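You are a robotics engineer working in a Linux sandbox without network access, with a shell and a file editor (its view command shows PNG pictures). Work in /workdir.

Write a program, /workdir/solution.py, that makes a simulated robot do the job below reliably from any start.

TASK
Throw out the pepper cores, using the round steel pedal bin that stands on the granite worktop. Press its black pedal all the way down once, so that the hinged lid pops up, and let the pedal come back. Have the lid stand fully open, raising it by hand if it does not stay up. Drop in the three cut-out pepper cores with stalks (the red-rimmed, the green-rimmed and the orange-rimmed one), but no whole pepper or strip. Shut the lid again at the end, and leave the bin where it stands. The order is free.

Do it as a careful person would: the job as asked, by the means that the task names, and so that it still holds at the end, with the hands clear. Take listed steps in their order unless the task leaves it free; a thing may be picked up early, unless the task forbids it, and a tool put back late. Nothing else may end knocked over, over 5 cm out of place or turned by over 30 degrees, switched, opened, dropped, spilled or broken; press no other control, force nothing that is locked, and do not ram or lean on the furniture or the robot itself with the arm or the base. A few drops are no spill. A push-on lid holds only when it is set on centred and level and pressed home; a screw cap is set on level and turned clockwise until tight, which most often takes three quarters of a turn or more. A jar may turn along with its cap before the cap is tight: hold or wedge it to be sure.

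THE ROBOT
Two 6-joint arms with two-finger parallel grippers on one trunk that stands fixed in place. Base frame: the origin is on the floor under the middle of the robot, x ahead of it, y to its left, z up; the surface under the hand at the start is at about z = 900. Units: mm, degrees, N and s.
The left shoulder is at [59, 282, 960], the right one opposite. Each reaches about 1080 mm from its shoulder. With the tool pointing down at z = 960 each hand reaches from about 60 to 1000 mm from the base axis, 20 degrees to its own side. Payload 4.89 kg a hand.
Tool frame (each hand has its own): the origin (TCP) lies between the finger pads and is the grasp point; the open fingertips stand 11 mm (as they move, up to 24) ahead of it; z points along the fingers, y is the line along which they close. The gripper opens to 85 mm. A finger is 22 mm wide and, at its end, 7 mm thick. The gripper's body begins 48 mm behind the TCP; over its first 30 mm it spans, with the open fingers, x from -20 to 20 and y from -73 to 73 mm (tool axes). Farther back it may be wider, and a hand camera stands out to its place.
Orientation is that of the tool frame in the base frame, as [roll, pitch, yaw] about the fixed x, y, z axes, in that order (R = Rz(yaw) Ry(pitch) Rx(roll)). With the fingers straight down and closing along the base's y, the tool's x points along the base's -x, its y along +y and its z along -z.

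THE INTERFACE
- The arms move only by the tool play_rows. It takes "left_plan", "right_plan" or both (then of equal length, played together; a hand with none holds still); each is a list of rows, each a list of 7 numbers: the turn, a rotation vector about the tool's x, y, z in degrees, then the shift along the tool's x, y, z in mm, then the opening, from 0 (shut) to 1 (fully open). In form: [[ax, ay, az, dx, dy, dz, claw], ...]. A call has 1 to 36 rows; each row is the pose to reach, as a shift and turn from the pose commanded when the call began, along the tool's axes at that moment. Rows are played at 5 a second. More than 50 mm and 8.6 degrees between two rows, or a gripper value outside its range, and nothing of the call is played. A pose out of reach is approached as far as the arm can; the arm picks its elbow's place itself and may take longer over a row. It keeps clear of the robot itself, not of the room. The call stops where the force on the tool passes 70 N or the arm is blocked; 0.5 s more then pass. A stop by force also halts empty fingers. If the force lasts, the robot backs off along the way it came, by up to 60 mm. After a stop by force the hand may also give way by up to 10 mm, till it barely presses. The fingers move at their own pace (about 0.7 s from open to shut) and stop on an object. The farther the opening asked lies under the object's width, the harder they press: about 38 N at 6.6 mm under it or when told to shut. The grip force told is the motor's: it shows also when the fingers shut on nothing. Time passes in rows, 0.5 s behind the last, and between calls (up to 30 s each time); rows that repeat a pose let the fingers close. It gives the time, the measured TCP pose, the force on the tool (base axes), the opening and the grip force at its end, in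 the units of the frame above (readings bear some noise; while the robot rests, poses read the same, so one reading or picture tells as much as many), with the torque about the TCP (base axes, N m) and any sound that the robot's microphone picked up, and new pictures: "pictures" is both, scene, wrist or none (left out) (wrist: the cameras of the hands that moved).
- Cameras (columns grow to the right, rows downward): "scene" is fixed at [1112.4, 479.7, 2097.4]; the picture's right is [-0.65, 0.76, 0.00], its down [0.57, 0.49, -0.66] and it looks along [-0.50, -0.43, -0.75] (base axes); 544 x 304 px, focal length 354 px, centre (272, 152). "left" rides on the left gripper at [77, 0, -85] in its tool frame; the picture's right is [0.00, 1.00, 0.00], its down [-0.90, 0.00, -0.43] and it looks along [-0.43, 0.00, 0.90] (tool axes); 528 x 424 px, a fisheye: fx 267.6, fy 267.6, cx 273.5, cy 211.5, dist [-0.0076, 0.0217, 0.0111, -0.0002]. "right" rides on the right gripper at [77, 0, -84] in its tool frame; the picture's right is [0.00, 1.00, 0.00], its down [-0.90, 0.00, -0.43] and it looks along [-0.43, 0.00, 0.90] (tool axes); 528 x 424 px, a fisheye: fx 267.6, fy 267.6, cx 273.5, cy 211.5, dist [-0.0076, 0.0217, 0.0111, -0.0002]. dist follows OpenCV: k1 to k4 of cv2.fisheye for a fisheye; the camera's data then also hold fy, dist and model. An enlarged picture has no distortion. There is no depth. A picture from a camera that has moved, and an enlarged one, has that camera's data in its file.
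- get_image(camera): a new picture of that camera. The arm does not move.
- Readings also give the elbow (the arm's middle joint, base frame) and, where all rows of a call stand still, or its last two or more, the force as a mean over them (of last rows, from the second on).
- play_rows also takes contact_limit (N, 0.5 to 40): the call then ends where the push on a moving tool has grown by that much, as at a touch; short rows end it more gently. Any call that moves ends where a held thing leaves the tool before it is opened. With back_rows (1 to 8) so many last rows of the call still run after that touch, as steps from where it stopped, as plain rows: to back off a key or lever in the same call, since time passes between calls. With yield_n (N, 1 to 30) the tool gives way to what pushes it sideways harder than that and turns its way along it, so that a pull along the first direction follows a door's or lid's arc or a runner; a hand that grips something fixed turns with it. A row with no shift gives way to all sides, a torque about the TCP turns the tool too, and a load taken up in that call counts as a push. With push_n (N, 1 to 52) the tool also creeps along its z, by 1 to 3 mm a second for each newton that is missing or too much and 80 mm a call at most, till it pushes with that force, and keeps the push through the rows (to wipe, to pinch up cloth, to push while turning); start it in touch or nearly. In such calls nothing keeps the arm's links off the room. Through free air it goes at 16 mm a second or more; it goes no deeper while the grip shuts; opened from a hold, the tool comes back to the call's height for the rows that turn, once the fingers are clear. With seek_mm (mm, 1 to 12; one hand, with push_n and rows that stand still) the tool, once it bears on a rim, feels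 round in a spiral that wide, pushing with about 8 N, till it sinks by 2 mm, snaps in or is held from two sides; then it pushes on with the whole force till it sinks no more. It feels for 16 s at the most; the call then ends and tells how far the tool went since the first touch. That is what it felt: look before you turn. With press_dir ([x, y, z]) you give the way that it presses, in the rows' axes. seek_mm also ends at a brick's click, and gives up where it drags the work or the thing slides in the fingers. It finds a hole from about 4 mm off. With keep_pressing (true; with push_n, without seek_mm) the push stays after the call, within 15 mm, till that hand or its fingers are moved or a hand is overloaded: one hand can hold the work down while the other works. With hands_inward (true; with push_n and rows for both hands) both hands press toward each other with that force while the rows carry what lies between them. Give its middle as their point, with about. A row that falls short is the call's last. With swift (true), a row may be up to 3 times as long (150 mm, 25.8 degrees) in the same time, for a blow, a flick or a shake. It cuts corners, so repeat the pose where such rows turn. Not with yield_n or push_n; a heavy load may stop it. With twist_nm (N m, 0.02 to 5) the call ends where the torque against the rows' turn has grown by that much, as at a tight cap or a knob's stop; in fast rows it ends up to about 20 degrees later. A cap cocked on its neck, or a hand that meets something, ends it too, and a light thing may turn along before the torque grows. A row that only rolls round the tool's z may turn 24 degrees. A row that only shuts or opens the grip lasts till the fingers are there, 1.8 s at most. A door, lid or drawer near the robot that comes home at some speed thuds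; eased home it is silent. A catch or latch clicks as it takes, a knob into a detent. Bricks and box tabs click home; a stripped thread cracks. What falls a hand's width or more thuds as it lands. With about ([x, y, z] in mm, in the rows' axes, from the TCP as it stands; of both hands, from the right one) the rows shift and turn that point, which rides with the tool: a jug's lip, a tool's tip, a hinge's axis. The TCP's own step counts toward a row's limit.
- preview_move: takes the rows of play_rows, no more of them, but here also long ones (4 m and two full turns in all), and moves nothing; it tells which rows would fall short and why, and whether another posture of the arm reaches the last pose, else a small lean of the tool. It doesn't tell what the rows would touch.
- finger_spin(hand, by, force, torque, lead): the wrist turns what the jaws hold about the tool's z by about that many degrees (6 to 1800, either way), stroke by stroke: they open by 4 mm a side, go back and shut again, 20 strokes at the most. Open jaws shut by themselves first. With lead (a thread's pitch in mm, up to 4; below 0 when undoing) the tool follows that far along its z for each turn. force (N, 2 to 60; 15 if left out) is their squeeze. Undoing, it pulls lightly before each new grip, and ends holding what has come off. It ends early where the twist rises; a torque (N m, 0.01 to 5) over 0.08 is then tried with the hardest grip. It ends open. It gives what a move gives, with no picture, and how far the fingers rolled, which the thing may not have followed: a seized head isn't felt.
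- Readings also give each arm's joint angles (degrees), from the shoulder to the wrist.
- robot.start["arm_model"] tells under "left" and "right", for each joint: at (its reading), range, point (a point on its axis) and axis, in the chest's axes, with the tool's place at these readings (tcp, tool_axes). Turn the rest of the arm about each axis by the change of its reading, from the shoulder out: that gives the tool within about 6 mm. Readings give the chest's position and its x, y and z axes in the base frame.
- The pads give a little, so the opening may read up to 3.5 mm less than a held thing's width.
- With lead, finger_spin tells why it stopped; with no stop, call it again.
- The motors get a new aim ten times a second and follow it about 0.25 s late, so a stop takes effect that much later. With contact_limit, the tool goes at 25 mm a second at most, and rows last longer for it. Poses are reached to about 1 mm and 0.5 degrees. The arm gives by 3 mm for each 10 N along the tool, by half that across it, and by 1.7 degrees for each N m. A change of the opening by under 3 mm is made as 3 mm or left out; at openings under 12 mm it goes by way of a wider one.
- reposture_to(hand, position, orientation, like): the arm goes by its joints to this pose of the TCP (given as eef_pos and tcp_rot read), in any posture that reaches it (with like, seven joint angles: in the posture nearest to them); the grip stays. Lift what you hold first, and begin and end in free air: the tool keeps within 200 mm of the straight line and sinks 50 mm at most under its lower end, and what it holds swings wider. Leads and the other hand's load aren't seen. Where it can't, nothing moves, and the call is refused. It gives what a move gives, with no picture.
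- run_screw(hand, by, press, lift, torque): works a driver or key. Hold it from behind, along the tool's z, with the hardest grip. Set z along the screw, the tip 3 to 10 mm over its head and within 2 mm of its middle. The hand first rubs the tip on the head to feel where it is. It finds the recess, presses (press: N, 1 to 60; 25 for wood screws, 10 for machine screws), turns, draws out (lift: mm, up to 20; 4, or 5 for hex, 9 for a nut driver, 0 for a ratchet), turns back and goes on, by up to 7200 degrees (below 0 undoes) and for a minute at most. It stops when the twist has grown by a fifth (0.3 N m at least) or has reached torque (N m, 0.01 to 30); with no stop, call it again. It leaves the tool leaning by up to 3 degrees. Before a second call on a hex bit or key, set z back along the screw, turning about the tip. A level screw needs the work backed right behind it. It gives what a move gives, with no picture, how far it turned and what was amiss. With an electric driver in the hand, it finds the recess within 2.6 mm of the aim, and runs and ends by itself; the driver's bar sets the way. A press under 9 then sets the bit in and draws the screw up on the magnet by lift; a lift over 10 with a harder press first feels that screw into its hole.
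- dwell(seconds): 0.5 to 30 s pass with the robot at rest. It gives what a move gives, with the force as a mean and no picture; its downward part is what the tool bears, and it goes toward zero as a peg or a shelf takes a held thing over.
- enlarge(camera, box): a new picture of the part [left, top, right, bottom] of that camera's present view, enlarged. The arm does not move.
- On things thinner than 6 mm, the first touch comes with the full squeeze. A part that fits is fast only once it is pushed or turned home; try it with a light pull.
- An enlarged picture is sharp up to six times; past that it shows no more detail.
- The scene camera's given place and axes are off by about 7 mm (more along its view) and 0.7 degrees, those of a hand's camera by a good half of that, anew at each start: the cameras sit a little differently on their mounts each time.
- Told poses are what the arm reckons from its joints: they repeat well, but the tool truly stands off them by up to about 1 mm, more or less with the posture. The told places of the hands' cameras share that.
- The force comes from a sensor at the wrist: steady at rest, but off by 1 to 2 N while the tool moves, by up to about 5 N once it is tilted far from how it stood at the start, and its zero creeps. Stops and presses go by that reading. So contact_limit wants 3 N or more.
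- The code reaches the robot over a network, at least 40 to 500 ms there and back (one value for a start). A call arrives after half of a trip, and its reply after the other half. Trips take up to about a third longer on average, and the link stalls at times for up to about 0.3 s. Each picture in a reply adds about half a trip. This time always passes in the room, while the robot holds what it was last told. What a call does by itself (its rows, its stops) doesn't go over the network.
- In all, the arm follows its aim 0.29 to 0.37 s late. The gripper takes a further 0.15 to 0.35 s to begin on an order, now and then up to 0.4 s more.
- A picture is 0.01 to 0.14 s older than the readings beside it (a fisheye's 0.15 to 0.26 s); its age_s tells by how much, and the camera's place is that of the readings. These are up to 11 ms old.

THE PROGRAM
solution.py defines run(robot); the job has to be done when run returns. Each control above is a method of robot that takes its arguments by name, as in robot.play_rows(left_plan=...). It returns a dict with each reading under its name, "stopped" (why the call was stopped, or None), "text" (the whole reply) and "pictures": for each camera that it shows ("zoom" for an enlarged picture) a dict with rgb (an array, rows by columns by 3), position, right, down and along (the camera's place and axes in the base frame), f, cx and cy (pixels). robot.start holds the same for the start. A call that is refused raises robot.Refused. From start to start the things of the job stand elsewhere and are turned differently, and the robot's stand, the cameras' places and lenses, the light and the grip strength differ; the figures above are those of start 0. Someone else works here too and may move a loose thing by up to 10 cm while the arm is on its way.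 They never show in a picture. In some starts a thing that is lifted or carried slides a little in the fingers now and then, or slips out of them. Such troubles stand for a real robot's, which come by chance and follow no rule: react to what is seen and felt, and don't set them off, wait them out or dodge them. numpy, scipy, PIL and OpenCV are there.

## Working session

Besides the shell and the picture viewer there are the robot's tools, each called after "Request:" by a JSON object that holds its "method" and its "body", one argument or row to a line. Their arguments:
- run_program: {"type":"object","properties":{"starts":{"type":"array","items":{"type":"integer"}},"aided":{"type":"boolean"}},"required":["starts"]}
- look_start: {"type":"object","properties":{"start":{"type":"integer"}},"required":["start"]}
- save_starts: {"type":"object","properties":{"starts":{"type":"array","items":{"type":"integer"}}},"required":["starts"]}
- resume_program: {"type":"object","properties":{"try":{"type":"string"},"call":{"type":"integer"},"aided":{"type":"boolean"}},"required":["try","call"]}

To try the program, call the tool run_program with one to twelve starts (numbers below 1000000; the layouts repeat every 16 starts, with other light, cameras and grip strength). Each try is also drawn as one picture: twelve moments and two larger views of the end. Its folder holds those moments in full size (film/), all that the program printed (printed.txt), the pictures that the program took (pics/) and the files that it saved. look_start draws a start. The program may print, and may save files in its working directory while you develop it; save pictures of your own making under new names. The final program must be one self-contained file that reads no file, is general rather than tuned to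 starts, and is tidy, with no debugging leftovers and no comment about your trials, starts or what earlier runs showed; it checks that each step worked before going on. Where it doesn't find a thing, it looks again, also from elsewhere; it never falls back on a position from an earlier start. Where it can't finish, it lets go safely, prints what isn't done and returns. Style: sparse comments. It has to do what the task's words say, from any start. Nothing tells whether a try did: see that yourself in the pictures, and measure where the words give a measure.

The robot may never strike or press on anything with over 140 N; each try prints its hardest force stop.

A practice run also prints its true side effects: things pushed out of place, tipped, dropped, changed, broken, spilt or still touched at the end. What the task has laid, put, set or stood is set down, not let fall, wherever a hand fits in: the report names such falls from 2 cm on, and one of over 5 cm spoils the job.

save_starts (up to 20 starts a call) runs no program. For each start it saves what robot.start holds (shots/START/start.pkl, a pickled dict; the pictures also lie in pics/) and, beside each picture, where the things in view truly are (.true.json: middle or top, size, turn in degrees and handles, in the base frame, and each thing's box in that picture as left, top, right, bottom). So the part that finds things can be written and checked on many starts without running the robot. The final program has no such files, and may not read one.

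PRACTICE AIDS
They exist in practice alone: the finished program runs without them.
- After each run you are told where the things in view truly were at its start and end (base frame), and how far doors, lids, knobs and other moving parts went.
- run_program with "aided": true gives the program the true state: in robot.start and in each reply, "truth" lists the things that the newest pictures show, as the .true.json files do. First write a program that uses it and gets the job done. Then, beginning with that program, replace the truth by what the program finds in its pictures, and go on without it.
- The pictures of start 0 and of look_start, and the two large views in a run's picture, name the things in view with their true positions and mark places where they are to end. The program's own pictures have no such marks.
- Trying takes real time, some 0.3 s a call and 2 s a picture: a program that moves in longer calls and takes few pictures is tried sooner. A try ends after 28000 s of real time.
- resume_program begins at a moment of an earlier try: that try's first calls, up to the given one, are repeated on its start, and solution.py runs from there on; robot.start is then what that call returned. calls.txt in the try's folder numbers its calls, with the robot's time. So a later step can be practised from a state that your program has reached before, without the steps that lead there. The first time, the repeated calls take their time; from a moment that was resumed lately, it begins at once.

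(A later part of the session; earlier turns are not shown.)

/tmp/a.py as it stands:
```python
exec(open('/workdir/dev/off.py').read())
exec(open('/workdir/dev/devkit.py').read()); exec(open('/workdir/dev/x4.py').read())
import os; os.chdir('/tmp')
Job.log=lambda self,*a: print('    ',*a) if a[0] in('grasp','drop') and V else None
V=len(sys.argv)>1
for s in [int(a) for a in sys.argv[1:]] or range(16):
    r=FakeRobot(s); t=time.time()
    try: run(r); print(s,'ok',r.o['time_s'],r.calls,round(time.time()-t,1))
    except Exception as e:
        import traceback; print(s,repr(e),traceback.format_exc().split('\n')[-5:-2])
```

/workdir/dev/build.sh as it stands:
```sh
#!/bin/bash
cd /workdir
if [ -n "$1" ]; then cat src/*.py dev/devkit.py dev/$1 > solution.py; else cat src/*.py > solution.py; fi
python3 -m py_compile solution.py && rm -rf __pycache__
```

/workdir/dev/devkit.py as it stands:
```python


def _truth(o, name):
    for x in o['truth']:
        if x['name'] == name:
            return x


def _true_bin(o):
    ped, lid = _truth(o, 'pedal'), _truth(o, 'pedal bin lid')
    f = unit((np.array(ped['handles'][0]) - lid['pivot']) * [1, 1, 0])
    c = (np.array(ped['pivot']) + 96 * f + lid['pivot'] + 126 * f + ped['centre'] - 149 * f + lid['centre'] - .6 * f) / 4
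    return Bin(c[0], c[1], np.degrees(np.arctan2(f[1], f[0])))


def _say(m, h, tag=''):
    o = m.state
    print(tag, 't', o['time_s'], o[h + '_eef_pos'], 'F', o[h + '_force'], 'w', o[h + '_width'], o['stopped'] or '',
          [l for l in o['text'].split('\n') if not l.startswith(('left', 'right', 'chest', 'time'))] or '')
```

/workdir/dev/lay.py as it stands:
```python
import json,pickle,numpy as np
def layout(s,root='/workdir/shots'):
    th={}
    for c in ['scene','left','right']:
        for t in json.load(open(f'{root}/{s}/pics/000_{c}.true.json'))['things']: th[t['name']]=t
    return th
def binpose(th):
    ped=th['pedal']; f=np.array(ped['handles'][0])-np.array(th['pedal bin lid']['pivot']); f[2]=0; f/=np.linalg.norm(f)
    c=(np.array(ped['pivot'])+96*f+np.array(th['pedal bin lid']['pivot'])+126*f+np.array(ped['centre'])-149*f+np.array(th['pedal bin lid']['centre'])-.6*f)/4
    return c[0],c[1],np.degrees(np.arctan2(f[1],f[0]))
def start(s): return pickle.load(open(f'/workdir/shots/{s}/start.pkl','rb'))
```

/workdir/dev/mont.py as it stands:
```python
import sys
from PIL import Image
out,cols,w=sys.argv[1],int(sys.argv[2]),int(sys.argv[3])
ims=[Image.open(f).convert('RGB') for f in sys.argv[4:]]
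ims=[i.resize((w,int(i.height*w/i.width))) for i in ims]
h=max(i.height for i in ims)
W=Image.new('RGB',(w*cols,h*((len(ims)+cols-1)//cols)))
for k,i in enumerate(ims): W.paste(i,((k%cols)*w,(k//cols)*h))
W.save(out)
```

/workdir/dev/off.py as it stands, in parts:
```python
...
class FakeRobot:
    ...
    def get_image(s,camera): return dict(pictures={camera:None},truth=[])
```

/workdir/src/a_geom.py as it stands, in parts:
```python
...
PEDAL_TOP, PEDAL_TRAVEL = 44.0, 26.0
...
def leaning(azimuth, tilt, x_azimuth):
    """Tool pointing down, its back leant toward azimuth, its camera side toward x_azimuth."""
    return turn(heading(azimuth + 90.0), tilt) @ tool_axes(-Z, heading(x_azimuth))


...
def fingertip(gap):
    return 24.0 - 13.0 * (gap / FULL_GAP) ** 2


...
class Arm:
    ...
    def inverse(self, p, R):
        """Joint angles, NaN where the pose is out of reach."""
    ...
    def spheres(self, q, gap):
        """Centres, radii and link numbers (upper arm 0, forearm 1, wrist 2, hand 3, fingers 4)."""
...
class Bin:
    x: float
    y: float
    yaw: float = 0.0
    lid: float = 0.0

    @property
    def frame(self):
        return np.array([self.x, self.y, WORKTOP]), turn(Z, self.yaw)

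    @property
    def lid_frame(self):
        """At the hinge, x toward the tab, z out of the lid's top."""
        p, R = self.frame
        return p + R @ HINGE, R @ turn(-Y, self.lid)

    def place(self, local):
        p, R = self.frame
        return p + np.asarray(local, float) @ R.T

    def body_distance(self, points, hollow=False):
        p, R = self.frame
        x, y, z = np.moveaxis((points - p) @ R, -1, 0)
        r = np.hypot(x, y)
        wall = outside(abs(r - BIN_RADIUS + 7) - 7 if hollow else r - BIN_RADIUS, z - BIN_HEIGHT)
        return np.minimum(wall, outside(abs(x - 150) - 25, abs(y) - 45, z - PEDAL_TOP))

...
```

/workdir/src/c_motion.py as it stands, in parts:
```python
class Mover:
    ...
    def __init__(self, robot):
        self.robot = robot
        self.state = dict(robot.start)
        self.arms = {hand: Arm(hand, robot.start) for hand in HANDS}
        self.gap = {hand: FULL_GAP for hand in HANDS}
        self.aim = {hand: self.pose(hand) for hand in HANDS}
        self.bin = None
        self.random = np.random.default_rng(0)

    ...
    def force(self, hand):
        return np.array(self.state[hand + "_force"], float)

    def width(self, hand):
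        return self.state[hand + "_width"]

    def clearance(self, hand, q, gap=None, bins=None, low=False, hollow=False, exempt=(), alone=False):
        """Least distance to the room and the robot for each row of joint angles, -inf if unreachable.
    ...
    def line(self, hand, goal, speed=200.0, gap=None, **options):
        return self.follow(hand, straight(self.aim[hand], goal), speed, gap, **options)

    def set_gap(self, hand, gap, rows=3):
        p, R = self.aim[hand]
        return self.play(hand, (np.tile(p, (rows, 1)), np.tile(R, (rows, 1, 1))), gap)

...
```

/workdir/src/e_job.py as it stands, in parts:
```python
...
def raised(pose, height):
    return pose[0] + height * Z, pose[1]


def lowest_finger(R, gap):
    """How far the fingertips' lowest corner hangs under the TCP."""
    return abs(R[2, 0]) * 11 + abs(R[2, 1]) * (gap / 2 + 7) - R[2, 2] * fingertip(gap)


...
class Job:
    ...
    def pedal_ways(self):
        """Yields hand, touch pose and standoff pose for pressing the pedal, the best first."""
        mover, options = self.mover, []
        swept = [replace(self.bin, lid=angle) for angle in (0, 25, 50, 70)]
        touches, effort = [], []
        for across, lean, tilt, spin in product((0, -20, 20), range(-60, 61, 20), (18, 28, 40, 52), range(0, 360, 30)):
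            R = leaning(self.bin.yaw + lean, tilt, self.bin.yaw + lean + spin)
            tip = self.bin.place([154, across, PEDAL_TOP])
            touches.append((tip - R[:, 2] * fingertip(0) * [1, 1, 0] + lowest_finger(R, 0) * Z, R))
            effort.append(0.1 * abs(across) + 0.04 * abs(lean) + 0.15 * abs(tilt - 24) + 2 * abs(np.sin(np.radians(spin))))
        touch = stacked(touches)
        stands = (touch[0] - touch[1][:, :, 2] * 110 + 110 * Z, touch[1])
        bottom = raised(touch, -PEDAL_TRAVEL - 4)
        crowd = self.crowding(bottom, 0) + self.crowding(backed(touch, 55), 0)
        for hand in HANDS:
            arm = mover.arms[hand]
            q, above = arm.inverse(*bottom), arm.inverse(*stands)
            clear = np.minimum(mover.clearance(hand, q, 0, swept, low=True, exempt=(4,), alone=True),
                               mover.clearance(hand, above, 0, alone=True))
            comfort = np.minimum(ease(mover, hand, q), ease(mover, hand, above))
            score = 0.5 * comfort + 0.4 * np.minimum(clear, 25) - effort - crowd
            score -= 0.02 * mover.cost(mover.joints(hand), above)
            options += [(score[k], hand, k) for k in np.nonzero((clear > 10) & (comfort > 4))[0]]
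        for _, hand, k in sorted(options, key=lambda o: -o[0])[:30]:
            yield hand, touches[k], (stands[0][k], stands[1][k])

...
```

```bash
cd /workdir && cat > /tmp/b.py <<'E'
exec(open('/workdir/dev/off.py').read())
exec(open('/workdir/dev/devkit.py').read())
r=FakeRobot(0); j=Job(r); m=j.mover; m.bin=_true_bin(r.start); print(m.bin)
b=m.bin
for tilt in (18,28,40):
  for spin in (0,180):
    R = leaning(b.yaw, tilt, b.yaw+spin)
    tip = b.place([154, 0, PEDAL_TOP])
    t=(tip - R[:, 2] * fingertip(0) * [1, 1, 0] + lowest_finger(R, 0) * Z, R)
    bot=raised(t,-30)
    arm=m.arms['left']; q=arm.inverse(*bot); print(tilt,spin,q, m.clearance('left',q,0,[b],low=True,exempt=(4,),alone=True))
    if np.isfinite(q[0,0]):
        c,rr,link=arm.spheres(q,0)
        print(' body',(b.body_distance(c)-rr)[0][link<4].round())
        print(' z',(c[0,:,2]-900-rr).round())
    st=(t[0]-R[:,2]*110+110*Z,R); q=arm.inverse(*st); print('  stand',st[0],q,m.clearance('left',q,0,alone=True))
E
python3 /tmp/b.py
```

```text
Bin(x=np.float64(716.3482865254834), y=np.float64(185.68553105758738), yaw=np.float64(136.60328006468052), lid=0.0)
18 0 [[ -7.4   7.7 118.4 137.7  76.1 -49.4]] [6.5]
 body [425. 435. 426. 420. 426. 446. 474. 434. 385. 343. 308. 277. 248. 234. 203. 170. 149. 119.  90.  69.  59.  50.  39.   9.  41.  50.  35.   9.  41.  50.  35.  30.   6.  97.  88.]
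 z [126. 198. 274. 345. 421. 419. 419. 394. 357. 322. 290. 260. 230. 202. 202. 202. 199. 206. 214. 240. 205. 174. 141.  18.  33.  15.  30.  18.  33.  15.  30.  40.  40.  96.  53.  85. 102.  84.  53.
  85. 102.  84. 108. 123. 116.  84.]
  stand [ 574.4  319.9 1184.8] [[-10.8  -6.4  94.3  98.7  75.5 -52.8]] [32.4]
18 180 [[ -7.4   7.7 118.4 137.7  76.1 130.6]] [-33.4]
 body [425. 435. 426. 420. 426. 446. 474. 434. 385. 343. 308. 277. 248. 234. 203. 170. 149. 119.  90.  69.  59.  50.  39.   9.  41.  50.  35.   9.  41.  50.  35.  30.  72.   6. -33.]
 z [126. 198. 274. 345. 421. 419. 419. 394. 357. 322. 290. 260. 230. 202. 202. 202. 199. 206. 214. 240. 205. 174. 141.  15.  30.  18.  33.  15.  30.  18.  33.  40.  40.  96.  53.  85. 102.  84.  53.
  85. 102.  84. 108. 100. 148. 133.]
  stand [ 574.4  319.9 1184.8] [[-10.8  -6.4  94.3  98.7  75.5 127.2]] [23.5]
28 0 [[-11.7   6.  125.1 148.   67.4 -51.7]] [7.2]
 body [419. 432. 424. 421. 429. 454. 486. 450. 406. 369. 338. 312. 286. 275. 243. 209. 183. 156. 129. 114.  99.  84.  68.   7.  41.  59.  40.   7.  41.  59.  40.  52.  29.  98.  90.]
 z [127. 199. 275. 347. 423. 421. 421. 391. 350. 311. 275. 241. 208. 177. 177. 177. 172. 183. 194. 222. 190. 161. 131.  20.  34.  15.  29.  20.  34.  15.  29.  39.  39.  92.  51.  81.  97.  79.  51.
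  81.  97.  79. 100. 122. 100.  65.]
  stand [ 558.7  334.7 1177.5] [[-17.8 -12.9 104.  105.6  65.7 -58.1]] [63.2]
28 180 [[-11.7   6.  125.1 148.   67.4 128.3]] [-8.5]
 body [419. 432. 424. 421. 429. 454. 486. 450. 406. 369. 338. 312. 286. 275. 243. 209. 183. 156. 129. 114.  99.  84.  68.   7.  41.  59.  40.   7.  41.  59.  40.  52.  73.  31.  -8.]
 z [127. 199. 275. 347. 423. 421. 421. 391. 350. 311. 275. 241. 208. 177. 177. 177. 172. 183. 194. 222. 190. 161. 131.  15.  29.  20.  34.  15.  29.  20.  34.  39.  39.  92.  51.  81.  97.  79.  51.
  81.  97.  79. 100.  87. 149. 139.]
  stand [ 558.7  334.7 1177.5] [[-17.8 -12.9 104.  105.6  65.7 121.9]] [40.3]
40 0 [[-17.1   6.6 132.4 161.4  56.  -53.5]] [-3.1]
 body [407. 419. 411. 408. 416. 447. 485. 455. 419. 390. 366. 345. 319. 300. 269. 234. 202. 192. 172. 164. 141. 121.  98.   7.  41.  59.  40.   7.  41.  59.  40.  66.  55. 101.  95.]
 z [127. 198. 274. 346. 422. 420. 420. 384. 337. 292. 251. 213. 174. 139. 139. 139. 132. 146. 162. 191. 164. 139. 112.  22.  34.  15.  28.  22.  34.  15.  28.  37.  37.  84.  46.  72.  86.  70.  46.
  72.  86.  70.  86. 116.  77.  39.]
  stand [ 541.9  350.7 1163.7] [[-27.  -19.3 115.  111.5  52.7 -65. ]] [89.7]
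40 180 [[-17.1   6.6 132.4 161.4  56.  126.5]] [-3.1]
 body [407. 419. 411. 408. 416. 447. 485. 455. 419. 390. 366. 345. 319. 300. 269. 234. 202. 192. 172. 164. 141. 121.  98.   7.  41.  59.  40.   7.  41.  59.  40.  66.  76.  61.  22.]
 z [127. 198. 274. 346. 422. 420. 420. 384. 337. 292. 251. 213. 174. 139. 139. 139. 132. 146. 162. 191. 164. 139. 112.  15.  28.  22.  34.  15.  28.  22.  34.  37.  37.  84.  46.  72.  86.  70.  46.
  72.  86.  70.  86.  67. 143. 140.]
  stand [ 541.9  350.7 1163.7] [[-27.  -19.3 115.  111.5  52.7 115. ]] [76.1]
```

```bash
cd /workdir && python3 - <<'E'
import re
p='src/a_geom.py'; s=open(p).read()
s=s.replace("    lid: float = 0.0\n\n    @property\n    def frame","    lid: float = 0.0\n    pedal: float = PEDAL_TOP\n\n    @property\n    def frame")
s=s.replace("z - PEDAL_TOP))","z - self.pedal))")
open(p,'w').write(s)
p='src/e_job.py'; s=open(p).read()
s=s.replace("swept = [replace(self.bin, lid=angle) for angle in (0, 25, 50, 70)]","swept = [replace(self.bin, lid=angle, pedal=PEDAL_TOP - PEDAL_TRAVEL) for angle in (0, 25, 50, 70)]")
open(p,'w').write(s)
E
time python3 /tmp/a.py; nproc; free -g
```

```text
0 ok 217.6 86 3.9
   UNREACHABLE right [ 907.7 -376.8 1401.9]
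   UNREACHABLE right [ 909.6 -376.8 1401.4]
   UNREACHABLE right [ 911.5 -376.9 1400.8]
   UNREACHABLE right [ 911.5 -376.9 1400.8]
   UNREACHABLE right [ 871.  -413.2 1444.8]
1 ValueError('cannot convert float NaN to integer') ['  File "<string>", line 385, in travel', '  File "<string>", line 316, in route', '  File "<string>", line 306, in leg']
2 ok 217.4 82 2.7
3 ok 230.6 87 4.7
4 ok 226.8 83 4.4
5 ok 234.8 93 2.3
   UNREACHABLE right [ 692.6 -441.5 1501.2]
6 ValueError('cannot convert float NaN to integer') ['  File "<string>", line 385, in travel', '  File "<string>", line 316, in route', '  File "<string>", line 306, in leg']
7 ok 210.6 84 2.6
8 ok 218.0 86 2.4
9 ok 213.8 85 3.6
10 ok 230.0 86 5.9
11 ok 238.2 87 6.6
12 ok 214.8 85 2.9
13 ok 229.0 91 2.3
14 ok 240.2 91 2.7
   UNREACHABLE left [ 873.7  383.1 1445.6]
   UNREACHABLE left [ 875.6  383.4 1445.2]
   UNREACHABLE left [ 877.5  383.8 1444.7]
   UNREACHABLE left [ 879.4  384.1 1444.2]
   UNREACHABLE left [ 881.3  384.5 1443.6]
   UNREACHABLE left [ 881.3  384.5 1443.6]
   UNREACHABLE left [ 837.7  412.2 1490.9]
15 ValueError('cannot convert float NaN to integer') ['  File "<string>", line 385, in travel', '  File "<string>", line 316, in route', '  File "<string>", line 306, in leg']
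2
               total        used        free      shared  buff/cache   available
Mem:               3           0           3           0           0           3
Swap:              0           0           0
real	0m54.188s
user	0m52.749s
sys	0m1.046s
```

```bash
cd /workdir && dev/build.sh x4.py && wc solution.py
```

```text
  874  4999 40042 solution.py
```

Request:
{"method": "run_program", "body": {
  "starts": [0,3],
  "aided": true
}}

```text
start 0: the program ran to its end; ended at 189 s after 95 calls; force stops 0; side effects: core broken; core broken; picture: runs/009_start0/film.png
truly, at the start (base frame, mm): pedal middle [608.0, 288.0, 939.0], turned to -0.0 degrees (shut 0.0, open 6.0); pedal bin lid middle [716.0, 186.0, 1263.0], turned to -0.0 degrees (shut 0.0, open 94.0); red pepper core middle [865.0, -289.0, 917.0], turned -48.0 degrees; green pepper core middle [919.0, -215.0, 918.0], turned -7.0 degrees; orange pepper core middle [670.0, -85.0, 917.0], turned -89.0 degrees; lid middle [585.0, -305.0, 959.0], turned -178.0 degrees; lid middle [585.0, -185.0, 959.0], turned 178.0 degrees; food box middle [585.0, -305.0, 930.0], turned -178.0 degrees; food box middle [585.0, -185.0, 930.0], turned 178.0 degrees; pedal bin middle [717.0, 185.0, 1072.0], turned -133.0 degrees; kitchen scale middle [330.0, -350.0, 909.0], turned -180.0 degrees; green pepper strip middle [589.0, -478.0, 911.0], turned -98.0 degrees; green pepper strip middle [564.0, -496.0, 911.0], turned 104.0 degrees; kitchen scale tare button middle [275.0, -264.0, 919.0], slid to -0.0 (shut 0.0, open 2.0); freezer bag middle [565.0, 0.0, 957.0]; dinner plate middle [600.0, -490.0, 910.0], turned 90.0 degrees
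truly, at the end (base frame, mm): pedal middle [606.0, 287.0, 939.0], turned to -0.0 degrees (shut 0.0, open 6.0); pedal bin lid middle [715.0, 185.0, 1263.0], turned to -0.0 degrees (shut 0.0, open 94.0)
truly, parts that move: pedal turns from 0 (shut) to 6 (open) degrees: -0 at the start, -0 to 6.5 on the way, -0 at the end; pedal bin lid turns from 0 (shut) to 94 (open) degrees: -0 at the start, -0 to 94 on the way, -0 at the end; kitchen scale tare button slides from 0 (shut) to 2 (open) mm: -0 at the start, -0 to -0 on the way, -0 at the end; top island drawer slides from 0 (shut) to 475 (open) mm: 0 at the start, 0 to 0 on the way, 0 at the end; second island drawer slides from 0 (shut) to 475 (open) mm: 0 at the start, 0 to 0 on the way, 0 at the end
26.4 pedal 29.0 24.954929419259088 [-1.4 -0.8  8.6] True
27.9 pedal 32.0 28.954929419259088 [ 0.1 -1.7  6.6] True
29.4 pedal 35.0 30.05492941925911 [-0.1 -2.2 12. ] True
30.9 pedal 38.0 30.15492941925902 [-1.3 -2.5 18.8] True
39.5 let go  1.0, 0.0], [0.0, 0.0, 1.0]]
heard: thud
51.7 (['right', -1, np.float64(75.0), array([70.,  0.,  0.,  0.])], 30)
61.5 stop 94.0 0.0
63.0 stop 94.7 0.1
64.5 stop 95.4 0.2
66.0 stop 96.1 0.0
67.5 stop 96.8 0.0
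68.9 stop 97.4 3.2
79.0 grasp right [171.   8. 131.]
85.5 shut 36.7 35.6 [0.8 0.3 3. ]
88.0 lifted 36.7 None
95.0 drop None 36.5 [-180.   40. -144.] [ 677.  175. 1265.]
97.5 , [0.0, 0.0, 1.0]]
heard: thud
107.3 grasp right [-173.   23. -171.]
113.8 shut 35.9 33.9 [-0.4  0.2  0.6]
116.3 lifted 35.9 None
123.4 drop None 35.9 [-180.   40. -144.] [ 677.  175. 1265.]
125.9 , [0.0, 0.0, 1.0]]
heard: thud
135.4 grasp right [180.   0.  91.]
142.1 shut 35.1 38.0 [-0.6  1.   2. ]
144.6 lifted 35.1 None
151.7 drop None 35.1 [-180.   40. -144.] [ 677.  175. 1265.]
154.2 , [0.0, 0.0, 1.0]]
heard: thud
168.5 (['right', -1, np.float64(75.0), array([70.,  0.,  0.,  0.])], 30)
179.7 shut , [0.0, 0.0, 1.0]]
heard: thud

start 3: the program ran to its end; ended at 217 s after 97 calls; force stops 0; side effects: core broken; core broken; picture: runs/009_start3/film.png
truly, at the start (base frame, mm): pedal middle [779.0, 65.0, 939.0], turned to -0.0 degrees (shut 0.0, open 6.0); pedal bin lid middle [828.0, -76.0, 1263.0], turned to -0.0 degrees (shut 0.0, open 94.0); red pepper core middle [781.0, -384.0, 917.0], turned 58.0 degrees; green pepper core middle [715.0, -293.0, 918.0], turned 109.0 degrees; orange pepper core middle [906.0, -346.0, 917.0], turned 70.0 degrees; freezer bag middle [615.0, -250.0, 957.0]; lid middle [635.0, -435.0, 959.0], turned 178.0 degrees; food box middle [635.0, -435.0, 930.0], turned 178.0 degrees; lid middle [635.0, -555.0, 959.0], turned -178.0 degrees; food box middle [635.0, -555.0, 930.0], turned -178.0 degrees; kitchen scale tare button middle [325.0, -514.0, 919.0], slid to -0.0 (shut 0.0, open 2.0)
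truly, at the end (base frame, mm): pedal middle [778.0, 65.0, 939.0], turned to -0.0 degrees (shut 0.0, open 6.0); pedal bin lid middle [827.0, -76.0, 1263.0], turned to -0.0 degrees (shut 0.0, open 94.0)
truly, parts that move: pedal turns from 0 (shut) to 6 (open) degrees: -0 at the start, -0 to 6.5 on the way, -0 at the end; pedal bin lid turns from 0 (shut) to 94 (open) degrees: -0 at the start, -0 to 94 on the way, -0 at the end; kitchen scale tare button slides from 0 (shut) to 2 (open) mm: -0 at the start, -0 to -0 on the way, -0 at the end; top island drawer slides from 0 (shut) to 475 (open) mm: 0 at the start, 0 to 0 on the way, 0 at the end; right island cupboard door turns from 0 (shut) to 108 (open) degrees: 0 at the start, 0 to 0 on the way, 0 at the end
31.6 pedal 29.0 24.15492941925902 [-3.3  0.2 10.9] True
33.2 pedal 32.0 28.05492941925911 [-2.8  0.3  8.2] True
34.9 pedal 35.0 30.354929419259065 [-0.6 -1.7  9. ] True
36.5 pedal 38.0 30.454929419259088 [-1.5 -1.2 14.3] True
45.5 let go  1.0, 0.0], [0.0, 0.0, 1.0]]
heard: thud
58.0 (['right', -1, np.float64(75.0), array([70.,  0.,  0.,  0.])], 42)
69.0 stop 94.0 0.0
70.6 stop 94.7 0.3
72.2 stop 95.4 0.0
73.8 stop 96.1 0.4
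75.4 stop 96.8 0.2
77.0 stop 97.4 2.0
88.3 grasp right [-180.    0. -122.]
95.7 shut 35.3 33.2 [-0.3 -0.7  2.8]
98.3 lifted 35.3 None
105.6 drop None 34.9 [-149.  -27.  -37.] [ 823.  -62. 1265.]
108.3 , [0.0, 0.0, 1.0]]
heard: thud
117.2 grasp right [180. -12. -71.]
124.3 shut 34.9 32.4 [-0.6 -1.4  2.6]
127.0 lifted 34.9 None
133.8 drop None 34.9 [-149.  -27.  -37.] [ 823.  -62. 1265.]
136.5 , [0.0, 0.0, 1.0]]
heard: thud
149.3 grasp right [-171.    8. -109.]
156.5 shut 37.6 33.5 [-1.1 -0.3  0.7]
159.1 lifted 37.6 None
172.1 drop None 37.6 [-149.  -27.  -37.] [ 823.  -62. 1265.]
174.7 , [0.0, 0.0, 1.0]]
heard: thud
196.4 (['right', -1, np.float64(75.0), array([70.,  0.,  0.,  0.])], 42)
208.5 shut 0, 1.0, 0.0], [0.0, 0.0, 1.0]]
```

View /workdir/runs/009_start0/film.png

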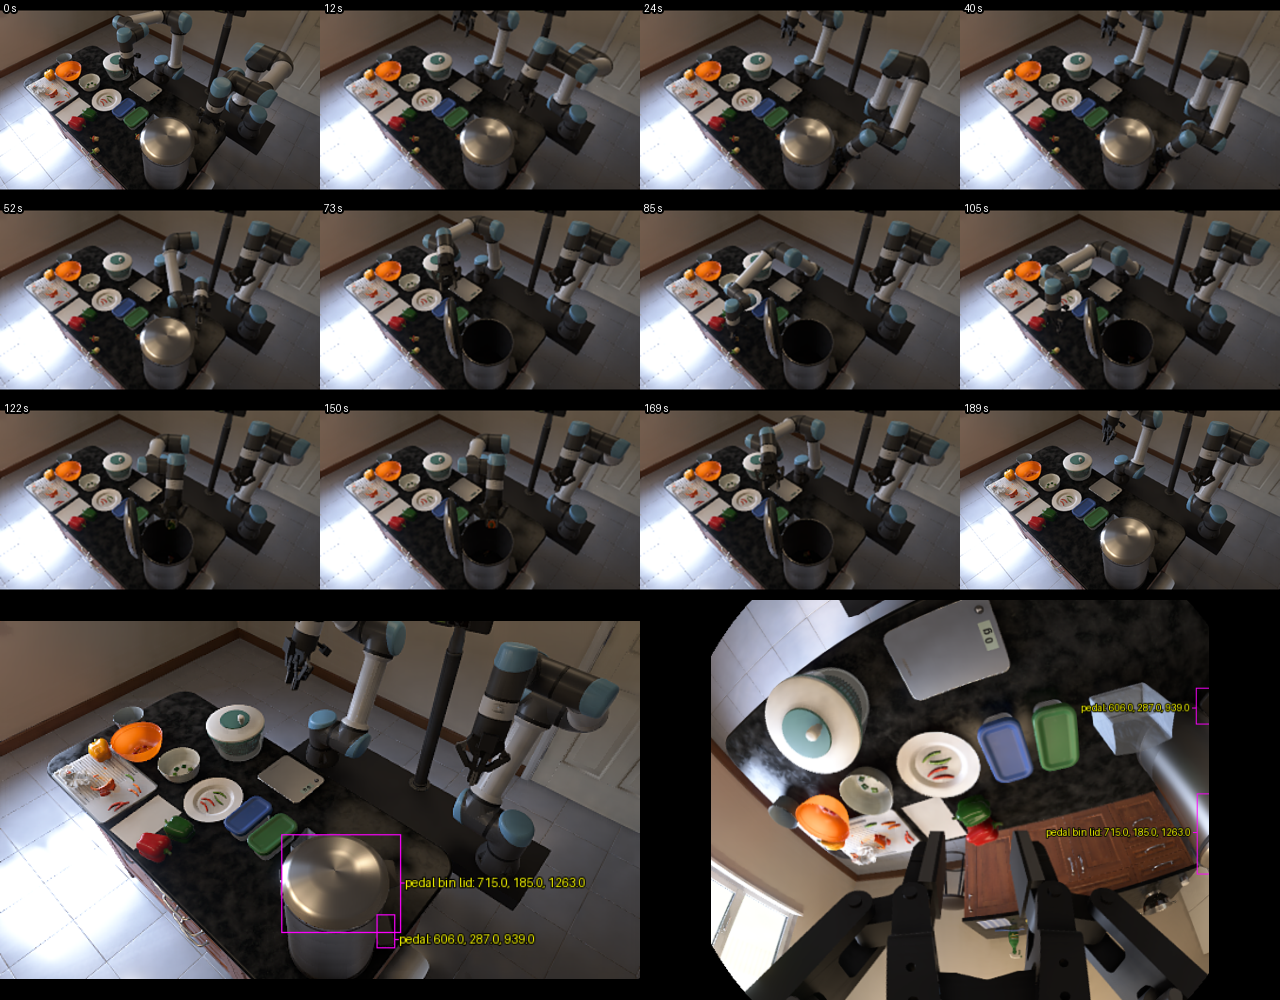

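```bash
cd /workdir && ls runs/009_start0 runs/009_start0/pics | head -90 | tr '\n' ' '; cut -c1-110 runs/009_start0/calls.txt | sed -n 30,62p
```

```text
runs/009_start0: calls.txt film film.png pics printed.txt rec.json solution.py  runs/009_start0/pics: 000_left.json 000_left.png 000_right.json 000_right.png 000_scene.json 000_scene.png 003_left.json 003_left.png 005_right.json 005_right.png 006_scene.json 006_scene.png 008_left.json 008_left.png 011_left.json 011_left.png 013_left.json 013_left.png 017_left.json 017_left.png 025_scene.json 025_scene.png 034_right.json 034_right.png 048_right.json 048_right.png 050_right.json 050_right.png 053_right.json 053_right.png 055_right.json 055_right.png 060_right.json 060_right.png 065_right.json 065_right.png 070_right.json 070_right.png 072_right.json 072_right.png 074_right.json 074_right.png 079_right.json 079_right.png 084_right.json 084_right.png 088_right.json 088_right.png 090_right.json 090_right.png 092_right.json 092_right.png 097_right.json 097_right.png 102_right.json 102_right.png 106_left.json 106_left.png 108_left.json 108_left.png 112_right.json 112_right.png 119_scene.json 119_scene.png 30 63.0 s play_rows
31 64.5 s play_rows
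32 66.0 s play_rows
33 67.5 s play_rows
34 68.9 s play_rows
35 70.6 s play_rows
36 72.9 s play_rows
37 73.0 s get_image
38 76.1 s play_rows
39 76.2 s get_image
40 79.0 s play_rows
41 79.0 s get_image
42 81.2 s play_rows
43 81.3 s get_image
44 83.2 s play_rows
45 85.5 s play_rows
46 88.0 s play_rows
47 88.0 s get_image
48 93.3 s play_rows
49 95.0 s play_rows
50 97.5 s play_rows
51 97.6 s get_image
52 99.3 s play_rows
53 105.4 s play_rows
54 105.5 s get_image
55 107.3 s play_rows
56 107.4 s get_image
57 109.5 s play_rows
58 109.6 s get_image
59 111.5 s play_rows
60 113.8 s play_rows
61 116.3 s play_rows
62 116.4 s get_image
```

```bash
cd /workdir && cat > dev/x5.py <<'E'


def run(robot):
    j = Job(robot); m = j.mover
    h = 'right'
    m.gap[h] = 70
    m.set_gap(h, 0, 5); _say(m, h, 'shut'); print(m.state['right_grip_force'])
    g = m.aim[h]
    m.line(h, raised(g, 30), 50)
    robot.dwell(seconds=10)
    m.line(h, g, 50)
    m.set_gap(h, 70, 5); _say(m, h, 'open')
    m.line(h, raised(g, 100), 100)
    robot.get_image(camera='right')
E
sed -i 's/        self.state = dict(robot.start)/        self.state = dict(robot.start)/' src/c_motion.py; dev/build.sh x5.py; cat runs/009_start0/calls.txt | sed -n 1,3p
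```

```text
1 2.5 s play_rows
2 5.0 s play_rows
3 5.0 s get_image
```

Request:
{"method": "resume_program", "body": {
  "try": "009_start0",
  "call": 44,
  "aided": true
}}

```text
start 0: the program ran to its end; ended at 104 s after 7 calls; force stops 0; side effects: none; picture: runs/010_start0/film.png
truly, at the start (base frame, mm): pedal middle [608.0, 288.0, 939.0], turned to -0.0 degrees (shut 0.0, open 6.0); pedal bin lid middle [716.0, 186.0, 1263.0], turned to -0.0 degrees (shut 0.0, open 94.0); red pepper core middle [865.0, -289.0, 917.0], turned -48.0 degrees; green pepper core middle [919.0, -215.0, 918.0], turned -7.0 degrees; orange pepper core middle [670.0, -85.0, 917.0], turned -89.0 degrees; lid middle [585.0, -305.0, 959.0], turned -178.0 degrees; lid middle [585.0, -185.0, 959.0], turned 178.0 degrees; food box middle [585.0, -305.0, 930.0], turned -178.0 degrees; food box middle [585.0, -185.0, 930.0], turned 178.0 degrees; pedal bin middle [717.0, 185.0, 1072.0], turned -133.0 degrees; kitchen scale middle [330.0, -350.0, 909.0], turned -180.0 degrees; green pepper strip middle [589.0, -478.0, 911.0], turned -98.0 degrees; green pepper strip middle [564.0, -496.0, 911.0], turned 104.0 degrees; kitchen scale tare button middle [275.0, -264.0, 919.0], slid to -0.0 (shut 0.0, open 2.0); freezer bag middle [565.0, 0.0, 957.0]; dinner plate middle [600.0, -490.0, 910.0], turned 90.0 degrees
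truly, at the end (base frame, mm): pedal middle [606.0, 287.0, 939.0], turned to -0.0 degrees (shut 0.0, open 6.0); pedal bin lid middle [824.0, 84.0, 1374.0], turned to 94.0 degrees (shut 0.0, open 94.0); red pepper core middle [866.0, -289.0, 917.0], turned -47.0 degrees; green pepper core middle [919.0, -215.0, 918.0], turned -7.0 degrees; orange pepper core middle [670.0, -85.0, 917.0], turned -89.0 degrees; red bell pepper middle [870.0, -448.0, 936.0], turned 110.0 degrees; green bell pepper middle [775.0, -464.0, 934.0], turned -75.0 degrees; lid middle [585.0, -305.0, 959.0], turned -178.0 degrees; food box middle [585.0, -305.0, 930.0], turned -178.0 degrees; lid middle [585.0, -185.0, 959.0], turned 178.0 degrees; food box middle [585.0, -185.0, 930.0], turned 178.0 degrees; top island drawer middle [687.0, -395.0, 780.0], slid to 0.0 (shut 0.0, open 475.0); red pepper strip middle [640.0, -494.0, 912.0], turned 78.0 degrees; flat paper towel middle [820.0, -605.0, 900.0], its own corners [[929.0, -669.0, 900.0], [921.0, -530.0, 900.0], [711.0, -541.0, 900.0], [719.0, -680.0, 900.0]], 100% lying open; red pepper strip middle [615.0, -502.0, 911.0], turned 99.0 degrees; dinner plate middle [600.0, -490.0, 910.0], turned 90.0 degrees
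truly, parts that move: pedal turns from 0 (shut) to 6 (open) degrees: -0 at the start, -0 to 6.5 on the way, -0 at the end; pedal bin lid turns from 0 (shut) to 94 (open) degrees: -0 at the start, -0 to 94 on the way, 94 at the end; kitchen scale tare button slides from 0 (shut) to 2 (open) mm: -0 at the start, -0 to -0 on the way, -0 at the end; top island drawer slides from 0 (shut) to 475 (open) mm: 0 at the start, 0 to 0 on the way, 0 at the end
shut t 85.5 [863.1, -288.4, 931.0] F [0.8, 0.3, 3.0] w 36.7  
35.5
open t 101.7 [863.1, -288.9, 931.0] F [0.7, -0.5, 0.4] w 70.5
```

```bash
cd /workdir && cat > dev/x5.py <<'E'


def run(robot):
    robot.dwell(seconds=1)
    o = robot.get_image(camera='right')
    print([(t['name'], t['centre']) for t in o['truth'] if 'core' in t['name']])
E
dev/build.sh x5.py; cut -c1-110 runs/009_start0/calls.txt | sed -n 62,82p; python3 dev/mont.py /tmp/m.png 3 528 runs/009_start0/pics/{060,065,079,084,097,102}_right.png
```

```text
62 116.4 s get_image
63 121.8 s play_rows
64 123.4 s play_rows
65 125.9 s play_rows
66 126.0 s get_image
67 127.8 s play_rows
68 131.2 s play_rows
69 131.2 s get_image
70 135.4 s play_rows
71 135.5 s get_image
72 137.6 s play_rows
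73 137.7 s get_image
74 139.7 s play_rows
75 142.1 s play_rows
76 144.6 s play_rows
77 144.7 s get_image
78 150.0 s play_rows
79 151.7 s play_rows
80 154.2 s play_rows
81 154.3 s get_image
82 156.0 s play_rows
```

Request:
{"method": "resume_program", "body": {
  "try": "009_start0",
  "call": 51,
  "aided": true
}}

```text
start 0: the program ran to its end; ended at 99 s after 2 calls; force stops 0; side effects: none; picture: runs/011_start0/film.png
truly, at the start (base frame, mm): pedal middle [608.0, 288.0, 939.0], turned to -0.0 degrees (shut 0.0, open 6.0); pedal bin lid middle [716.0, 186.0, 1263.0], turned to -0.0 degrees (shut 0.0, open 94.0); red pepper core middle [865.0, -289.0, 917.0], turned -48.0 degrees; green pepper core middle [919.0, -215.0, 918.0], turned -7.0 degrees; orange pepper core middle [670.0, -85.0, 917.0], turned -89.0 degrees; lid middle [585.0, -305.0, 959.0], turned -178.0 degrees; lid middle [585.0, -185.0, 959.0], turned 178.0 degrees; food box middle [585.0, -305.0, 930.0], turned -178.0 degrees; food box middle [585.0, -185.0, 930.0], turned 178.0 degrees; pedal bin middle [717.0, 185.0, 1072.0], turned -133.0 degrees; kitchen scale middle [330.0, -350.0, 909.0], turned -180.0 degrees; green pepper strip middle [589.0, -478.0, 911.0], turned -98.0 degrees; green pepper strip middle [564.0, -496.0, 911.0], turned 104.0 degrees; kitchen scale tare button middle [275.0, -264.0, 919.0], slid to -0.0 (shut 0.0, open 2.0); freezer bag middle [565.0, 0.0, 957.0]; dinner plate middle [600.0, -490.0, 910.0], turned 90.0 degrees
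truly, at the end (base frame, mm): pedal middle [606.0, 287.0, 939.0], turned to -0.0 degrees (shut 0.0, open 6.0); pedal bin lid middle [824.0, 84.0, 1374.0], turned to 94.0 degrees (shut 0.0, open 94.0); red pepper core middle [638.0, 208.0, 941.0], turned -120.0 degrees; green pepper core middle [919.0, -215.0, 918.0], turned -7.0 degrees; orange pepper core middle [670.0, -85.0, 917.0], turned -89.0 degrees; pedal bin middle [716.0, 185.0, 1072.0], turned -133.0 degrees; freezer bag middle [565.0, 0.0, 957.0]
truly, parts that move: pedal turns from 0 (shut) to 6 (open) degrees: -0 at the start, -0 to -0 on the way, -0 at the end; pedal bin lid turns from 0 (shut) to 94 (open) degrees: -0 at the start, -0 to 94 on the way, 94 at the end; kitchen scale tare button slides from 0 (shut) to 2 (open) mm: -0 at the start, -0 to -0 on the way, -0 at the end; top island drawer slides from 0 (shut) to 475 (open) mm: 0 at the start, 0 to 0 on the way, 0 at the end
[('red pepper core', [638.0, 208.0, 941.0]), ('green pepper core', [919.0, -215.0, 918.0]), ('orange pepper core', [670.0, -85.0, 917.0])]
```

View /tmp/m.png

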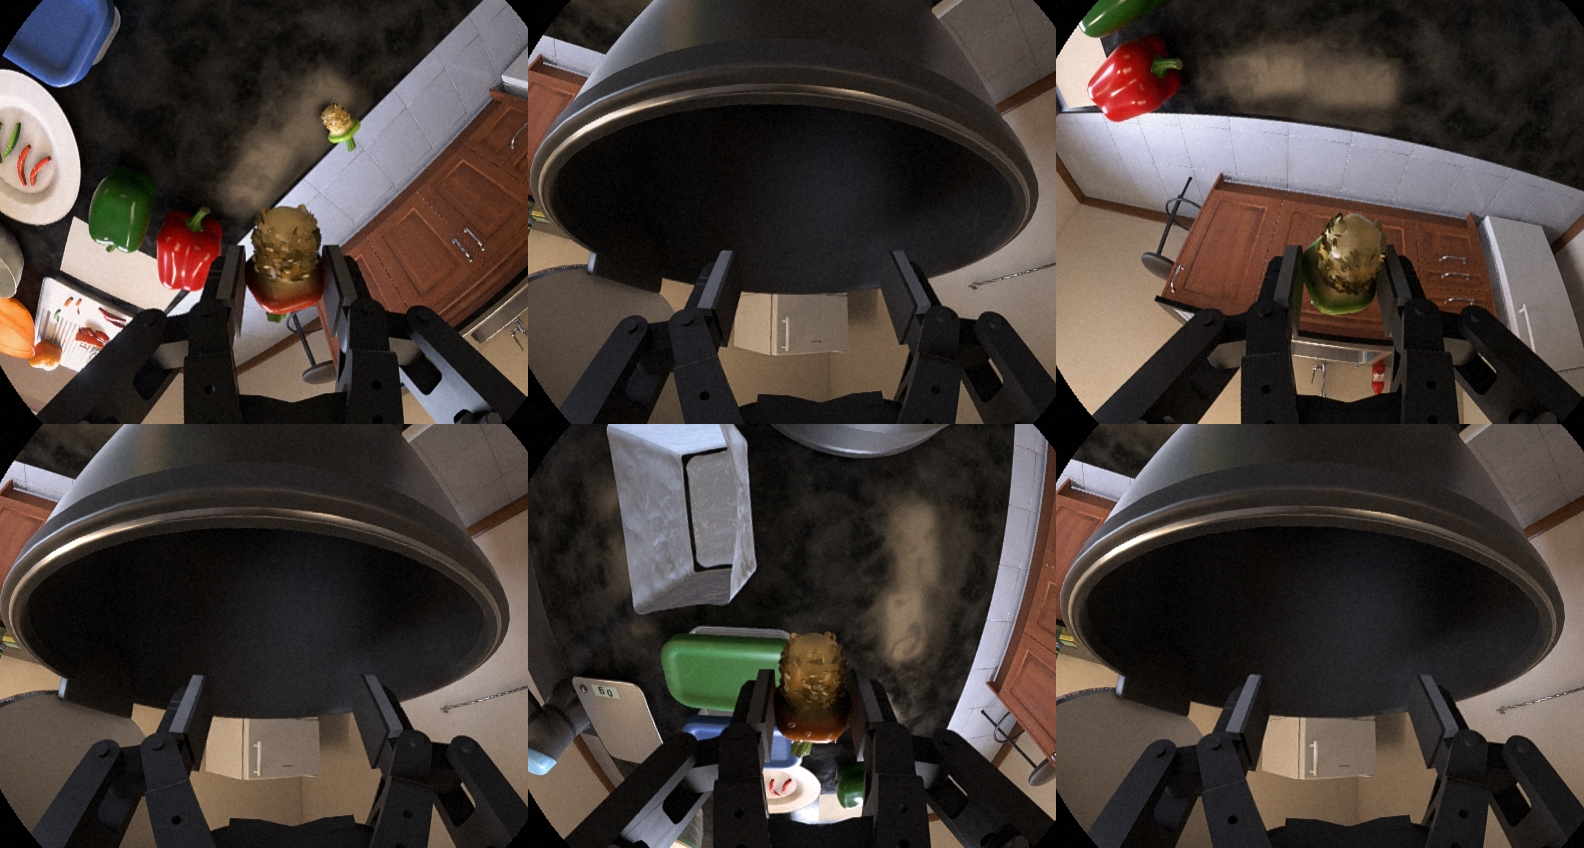

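Request:
{"method": "resume_program", "body": {
  "try": "009_start0",
  "call": 64,
  "aided": true
}}

```text
start 0: the program ran to its end; ended at 125 s after 2 calls; force stops 0; side effects: core broken; core is still touched; picture: runs/012_start0/film.png
truly, at the start (base frame, mm): pedal middle [608.0, 288.0, 939.0], turned to -0.0 degrees (shut 0.0, open 6.0); pedal bin lid middle [716.0, 186.0, 1263.0], turned to -0.0 degrees (shut 0.0, open 94.0); red pepper core middle [865.0, -289.0, 917.0], turned -48.0 degrees; green pepper core middle [919.0, -215.0, 918.0], turned -7.0 degrees; orange pepper core middle [670.0, -85.0, 917.0], turned -89.0 degrees; lid middle [585.0, -305.0, 959.0], turned -178.0 degrees; lid middle [585.0, -185.0, 959.0], turned 178.0 degrees; food box middle [585.0, -305.0, 930.0], turned -178.0 degrees; food box middle [585.0, -185.0, 930.0], turned 178.0 degrees; pedal bin middle [717.0, 185.0, 1072.0], turned -133.0 degrees; kitchen scale middle [330.0, -350.0, 909.0], turned -180.0 degrees; green pepper strip middle [589.0, -478.0, 911.0], turned -98.0 degrees; green pepper strip middle [564.0, -496.0, 911.0], turned 104.0 degrees; kitchen scale tare button middle [275.0, -264.0, 919.0], slid to -0.0 (shut 0.0, open 2.0); freezer bag middle [565.0, 0.0, 957.0]; dinner plate middle [600.0, -490.0, 910.0], turned 90.0 degrees
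truly, at the end (base frame, mm): pedal middle [606.0, 287.0, 939.0], turned to -0.0 degrees (shut 0.0, open 6.0); pedal bin lid middle [824.0, 84.0, 1374.0], turned to 94.0 degrees (shut 0.0, open 94.0); red pepper core middle [638.0, 208.0, 941.0], turned -120.0 degrees; green pepper core middle [685.0, 182.0, 1254.0], turned 20.0 degrees; orange pepper core middle [670.0, -85.0, 917.0], turned -89.0 degrees; pedal bin middle [716.0, 185.0, 1072.0], turned -133.0 degrees; freezer bag middle [565.0, 0.0, 957.0]
truly, parts that move: pedal turns from 0 (shut) to 6 (open) degrees: -0 at the start, -0 to -0 on the way, -0 at the end; pedal bin lid turns from 0 (shut) to 94 (open) degrees: -0 at the start, -0 to 94 on the way, 94 at the end; kitchen scale tare button slides from 0 (shut) to 2 (open) mm: -0 at the start, -0 to -0 on the way, -0 at the end; top island drawer slides from 0 (shut) to 475 (open) mm: 0 at the start, 0 to 0 on the way, 0 at the end; second island drawer slides from 0 (shut) to 475 (open) mm: 0 at the start, 0 to 0 on the way, 0 at the end
[('red pepper core', [638.0, 208.0, 941.0]), ('green pepper core', [685.0, 182.0, 1254.0]), ('orange pepper core', [670.0, -85.0, 917.0])]
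```

```bash
cd /workdir && cat > dev/x5.py <<'E'


def run(robot):
    j = Job(robot); m = j.mover
    h = 'right'
    m.gap[h] = 70
    for g in (50, 46, 43, 40, 37, 34):
        m.set_gap(h, g, 4)
        print(g, m.width(h), m.state['right_grip_force'], m.force(h), m.state['time_s'])
        if m.state['right_grip_force'] > 8:
            break
    g = m.aim[h]
    print(m.line(h, raised(g, 100), 100), m.width(h), m.state['right_grip_force'])
    robot.dwell(seconds=3)
    print(m.line(h, g, 100), m.width(h), m.state['right_grip_force'])
    m.set_gap(h, 70, 5)
    m.line(h, raised(g, 100), 100)
E
dev/build.sh x5.py
```

```text
(no output)
```

Request:
{"method": "resume_program", "body": {
  "try": "009_start0",
  "call": 59
}}

```text
start 0: the program ran to its end; ended at 132 s after 10 calls; force stops 0; side effects: none; picture: runs/013_start0/film.png
truly, at the start (base frame, mm): pedal middle [608.0, 288.0, 939.0], turned to -0.0 degrees (shut 0.0, open 6.0); pedal bin lid middle [716.0, 186.0, 1263.0], turned to -0.0 degrees (shut 0.0, open 94.0); red pepper core middle [865.0, -289.0, 917.0], turned -48.0 degrees; green pepper core middle [919.0, -215.0, 918.0], turned -7.0 degrees; orange pepper core middle [670.0, -85.0, 917.0], turned -89.0 degrees; lid middle [585.0, -305.0, 959.0], turned -178.0 degrees; lid middle [585.0, -185.0, 959.0], turned 178.0 degrees; food box middle [585.0, -305.0, 930.0], turned -178.0 degrees; food box middle [585.0, -185.0, 930.0], turned 178.0 degrees; pedal bin middle [717.0, 185.0, 1072.0], turned -133.0 degrees; kitchen scale middle [330.0, -350.0, 909.0], turned -180.0 degrees; green pepper strip middle [589.0, -478.0, 911.0], turned -98.0 degrees; green pepper strip middle [564.0, -496.0, 911.0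], turned 104.0 degrees; kitchen scale tare button middle [275.0, -264.0, 919.0], slid to -0.0 (shut 0.0, open 2.0); freezer bag middle [565.0, 0.0, 957.0]; dinner plate middle [600.0, -490.0, 910.0], turned 90.0 degrees
truly, at the end (base frame, mm): pedal middle [606.0, 287.0, 939.0], turned to -0.0 degrees (shut 0.0, open 6.0); pedal bin lid middle [824.0, 84.0, 1374.0], turned to 94.0 degrees (shut 0.0, open 94.0); red pepper core middle [638.0, 208.0, 941.0], turned -120.0 degrees; green pepper core middle [920.0, -215.0, 918.0], turned -7.0 degrees; orange pepper core middle [670.0, -85.0, 917.0], turned -89.0 degrees; red bell pepper middle [870.0, -448.0, 936.0], turned 110.0 degrees; green bell pepper middle [775.0, -464.0, 934.0], turned -75.0 degrees; lid middle [585.0, -185.0, 959.0], turned 178.0 degrees; food box middle [585.0, -185.0, 930.0], turned 178.0 degrees; lid middle [585.0, -305.0, 959.0], turned -178.0 degrees; food box middle [585.0, -305.0, 930.0], turned -178.0 degrees; top island drawer middle [687.0, -395.0, 780.0], slid to 0.0 (shut 0.0, open 475.0); red pepper strip middle [640.0, -494.0, 912.0], turned 78.0 degrees; freezer bag middle [565.0, 0.0, 957.0]; flat paper towel middle [820.0, -605.0, 900.0], its own corners [[929.0, -669.0, 900.0], [921.0, -530.0, 900.0], [711.0, -541.0, 900.0], [719.0, -680.0, 900.0]], 100% lying open; red pepper strip middle [615.0, -502.0, 911.0], turned 99.0 degrees
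truly, parts that move: pedal turns from 0 (shut) to 6 (open) degrees: -0 at the start, -0 to -0 on the way, -0 at the end; pedal bin lid turns from 0 (shut) to 94 (open) degrees: -0 at the start, -0 to 94 on the way, 94 at the end; kitchen scale tare button slides from 0 (shut) to 2 (open) mm: -0 at the start, -0 to -0 on the way, -0 at the end; top island drawer slides from 0 (shut) to 475 (open) mm: 0 at the start, 0 to 0 on the way, 0 at the end; second island drawer slides from 0 (shut) to 475 (open) mm: 0 at the start, 0 to 0 on the way, 0 at the end
50 50.5 0.0 [-0.4  0.1  0.8] 113.4
46 46.4 0.1 [-0.1  0.2  0.7] 115.1
43 43.2 0.0 [-0.2  0.2  0.8] 116.8
40 40.8 1.2 [-0.1  0.2  0.9] 118.3
37 39.7 8.7 [-0.5  0.2  0.7] 120.2
None 39.7 8.5
None 39.7 8.4
```

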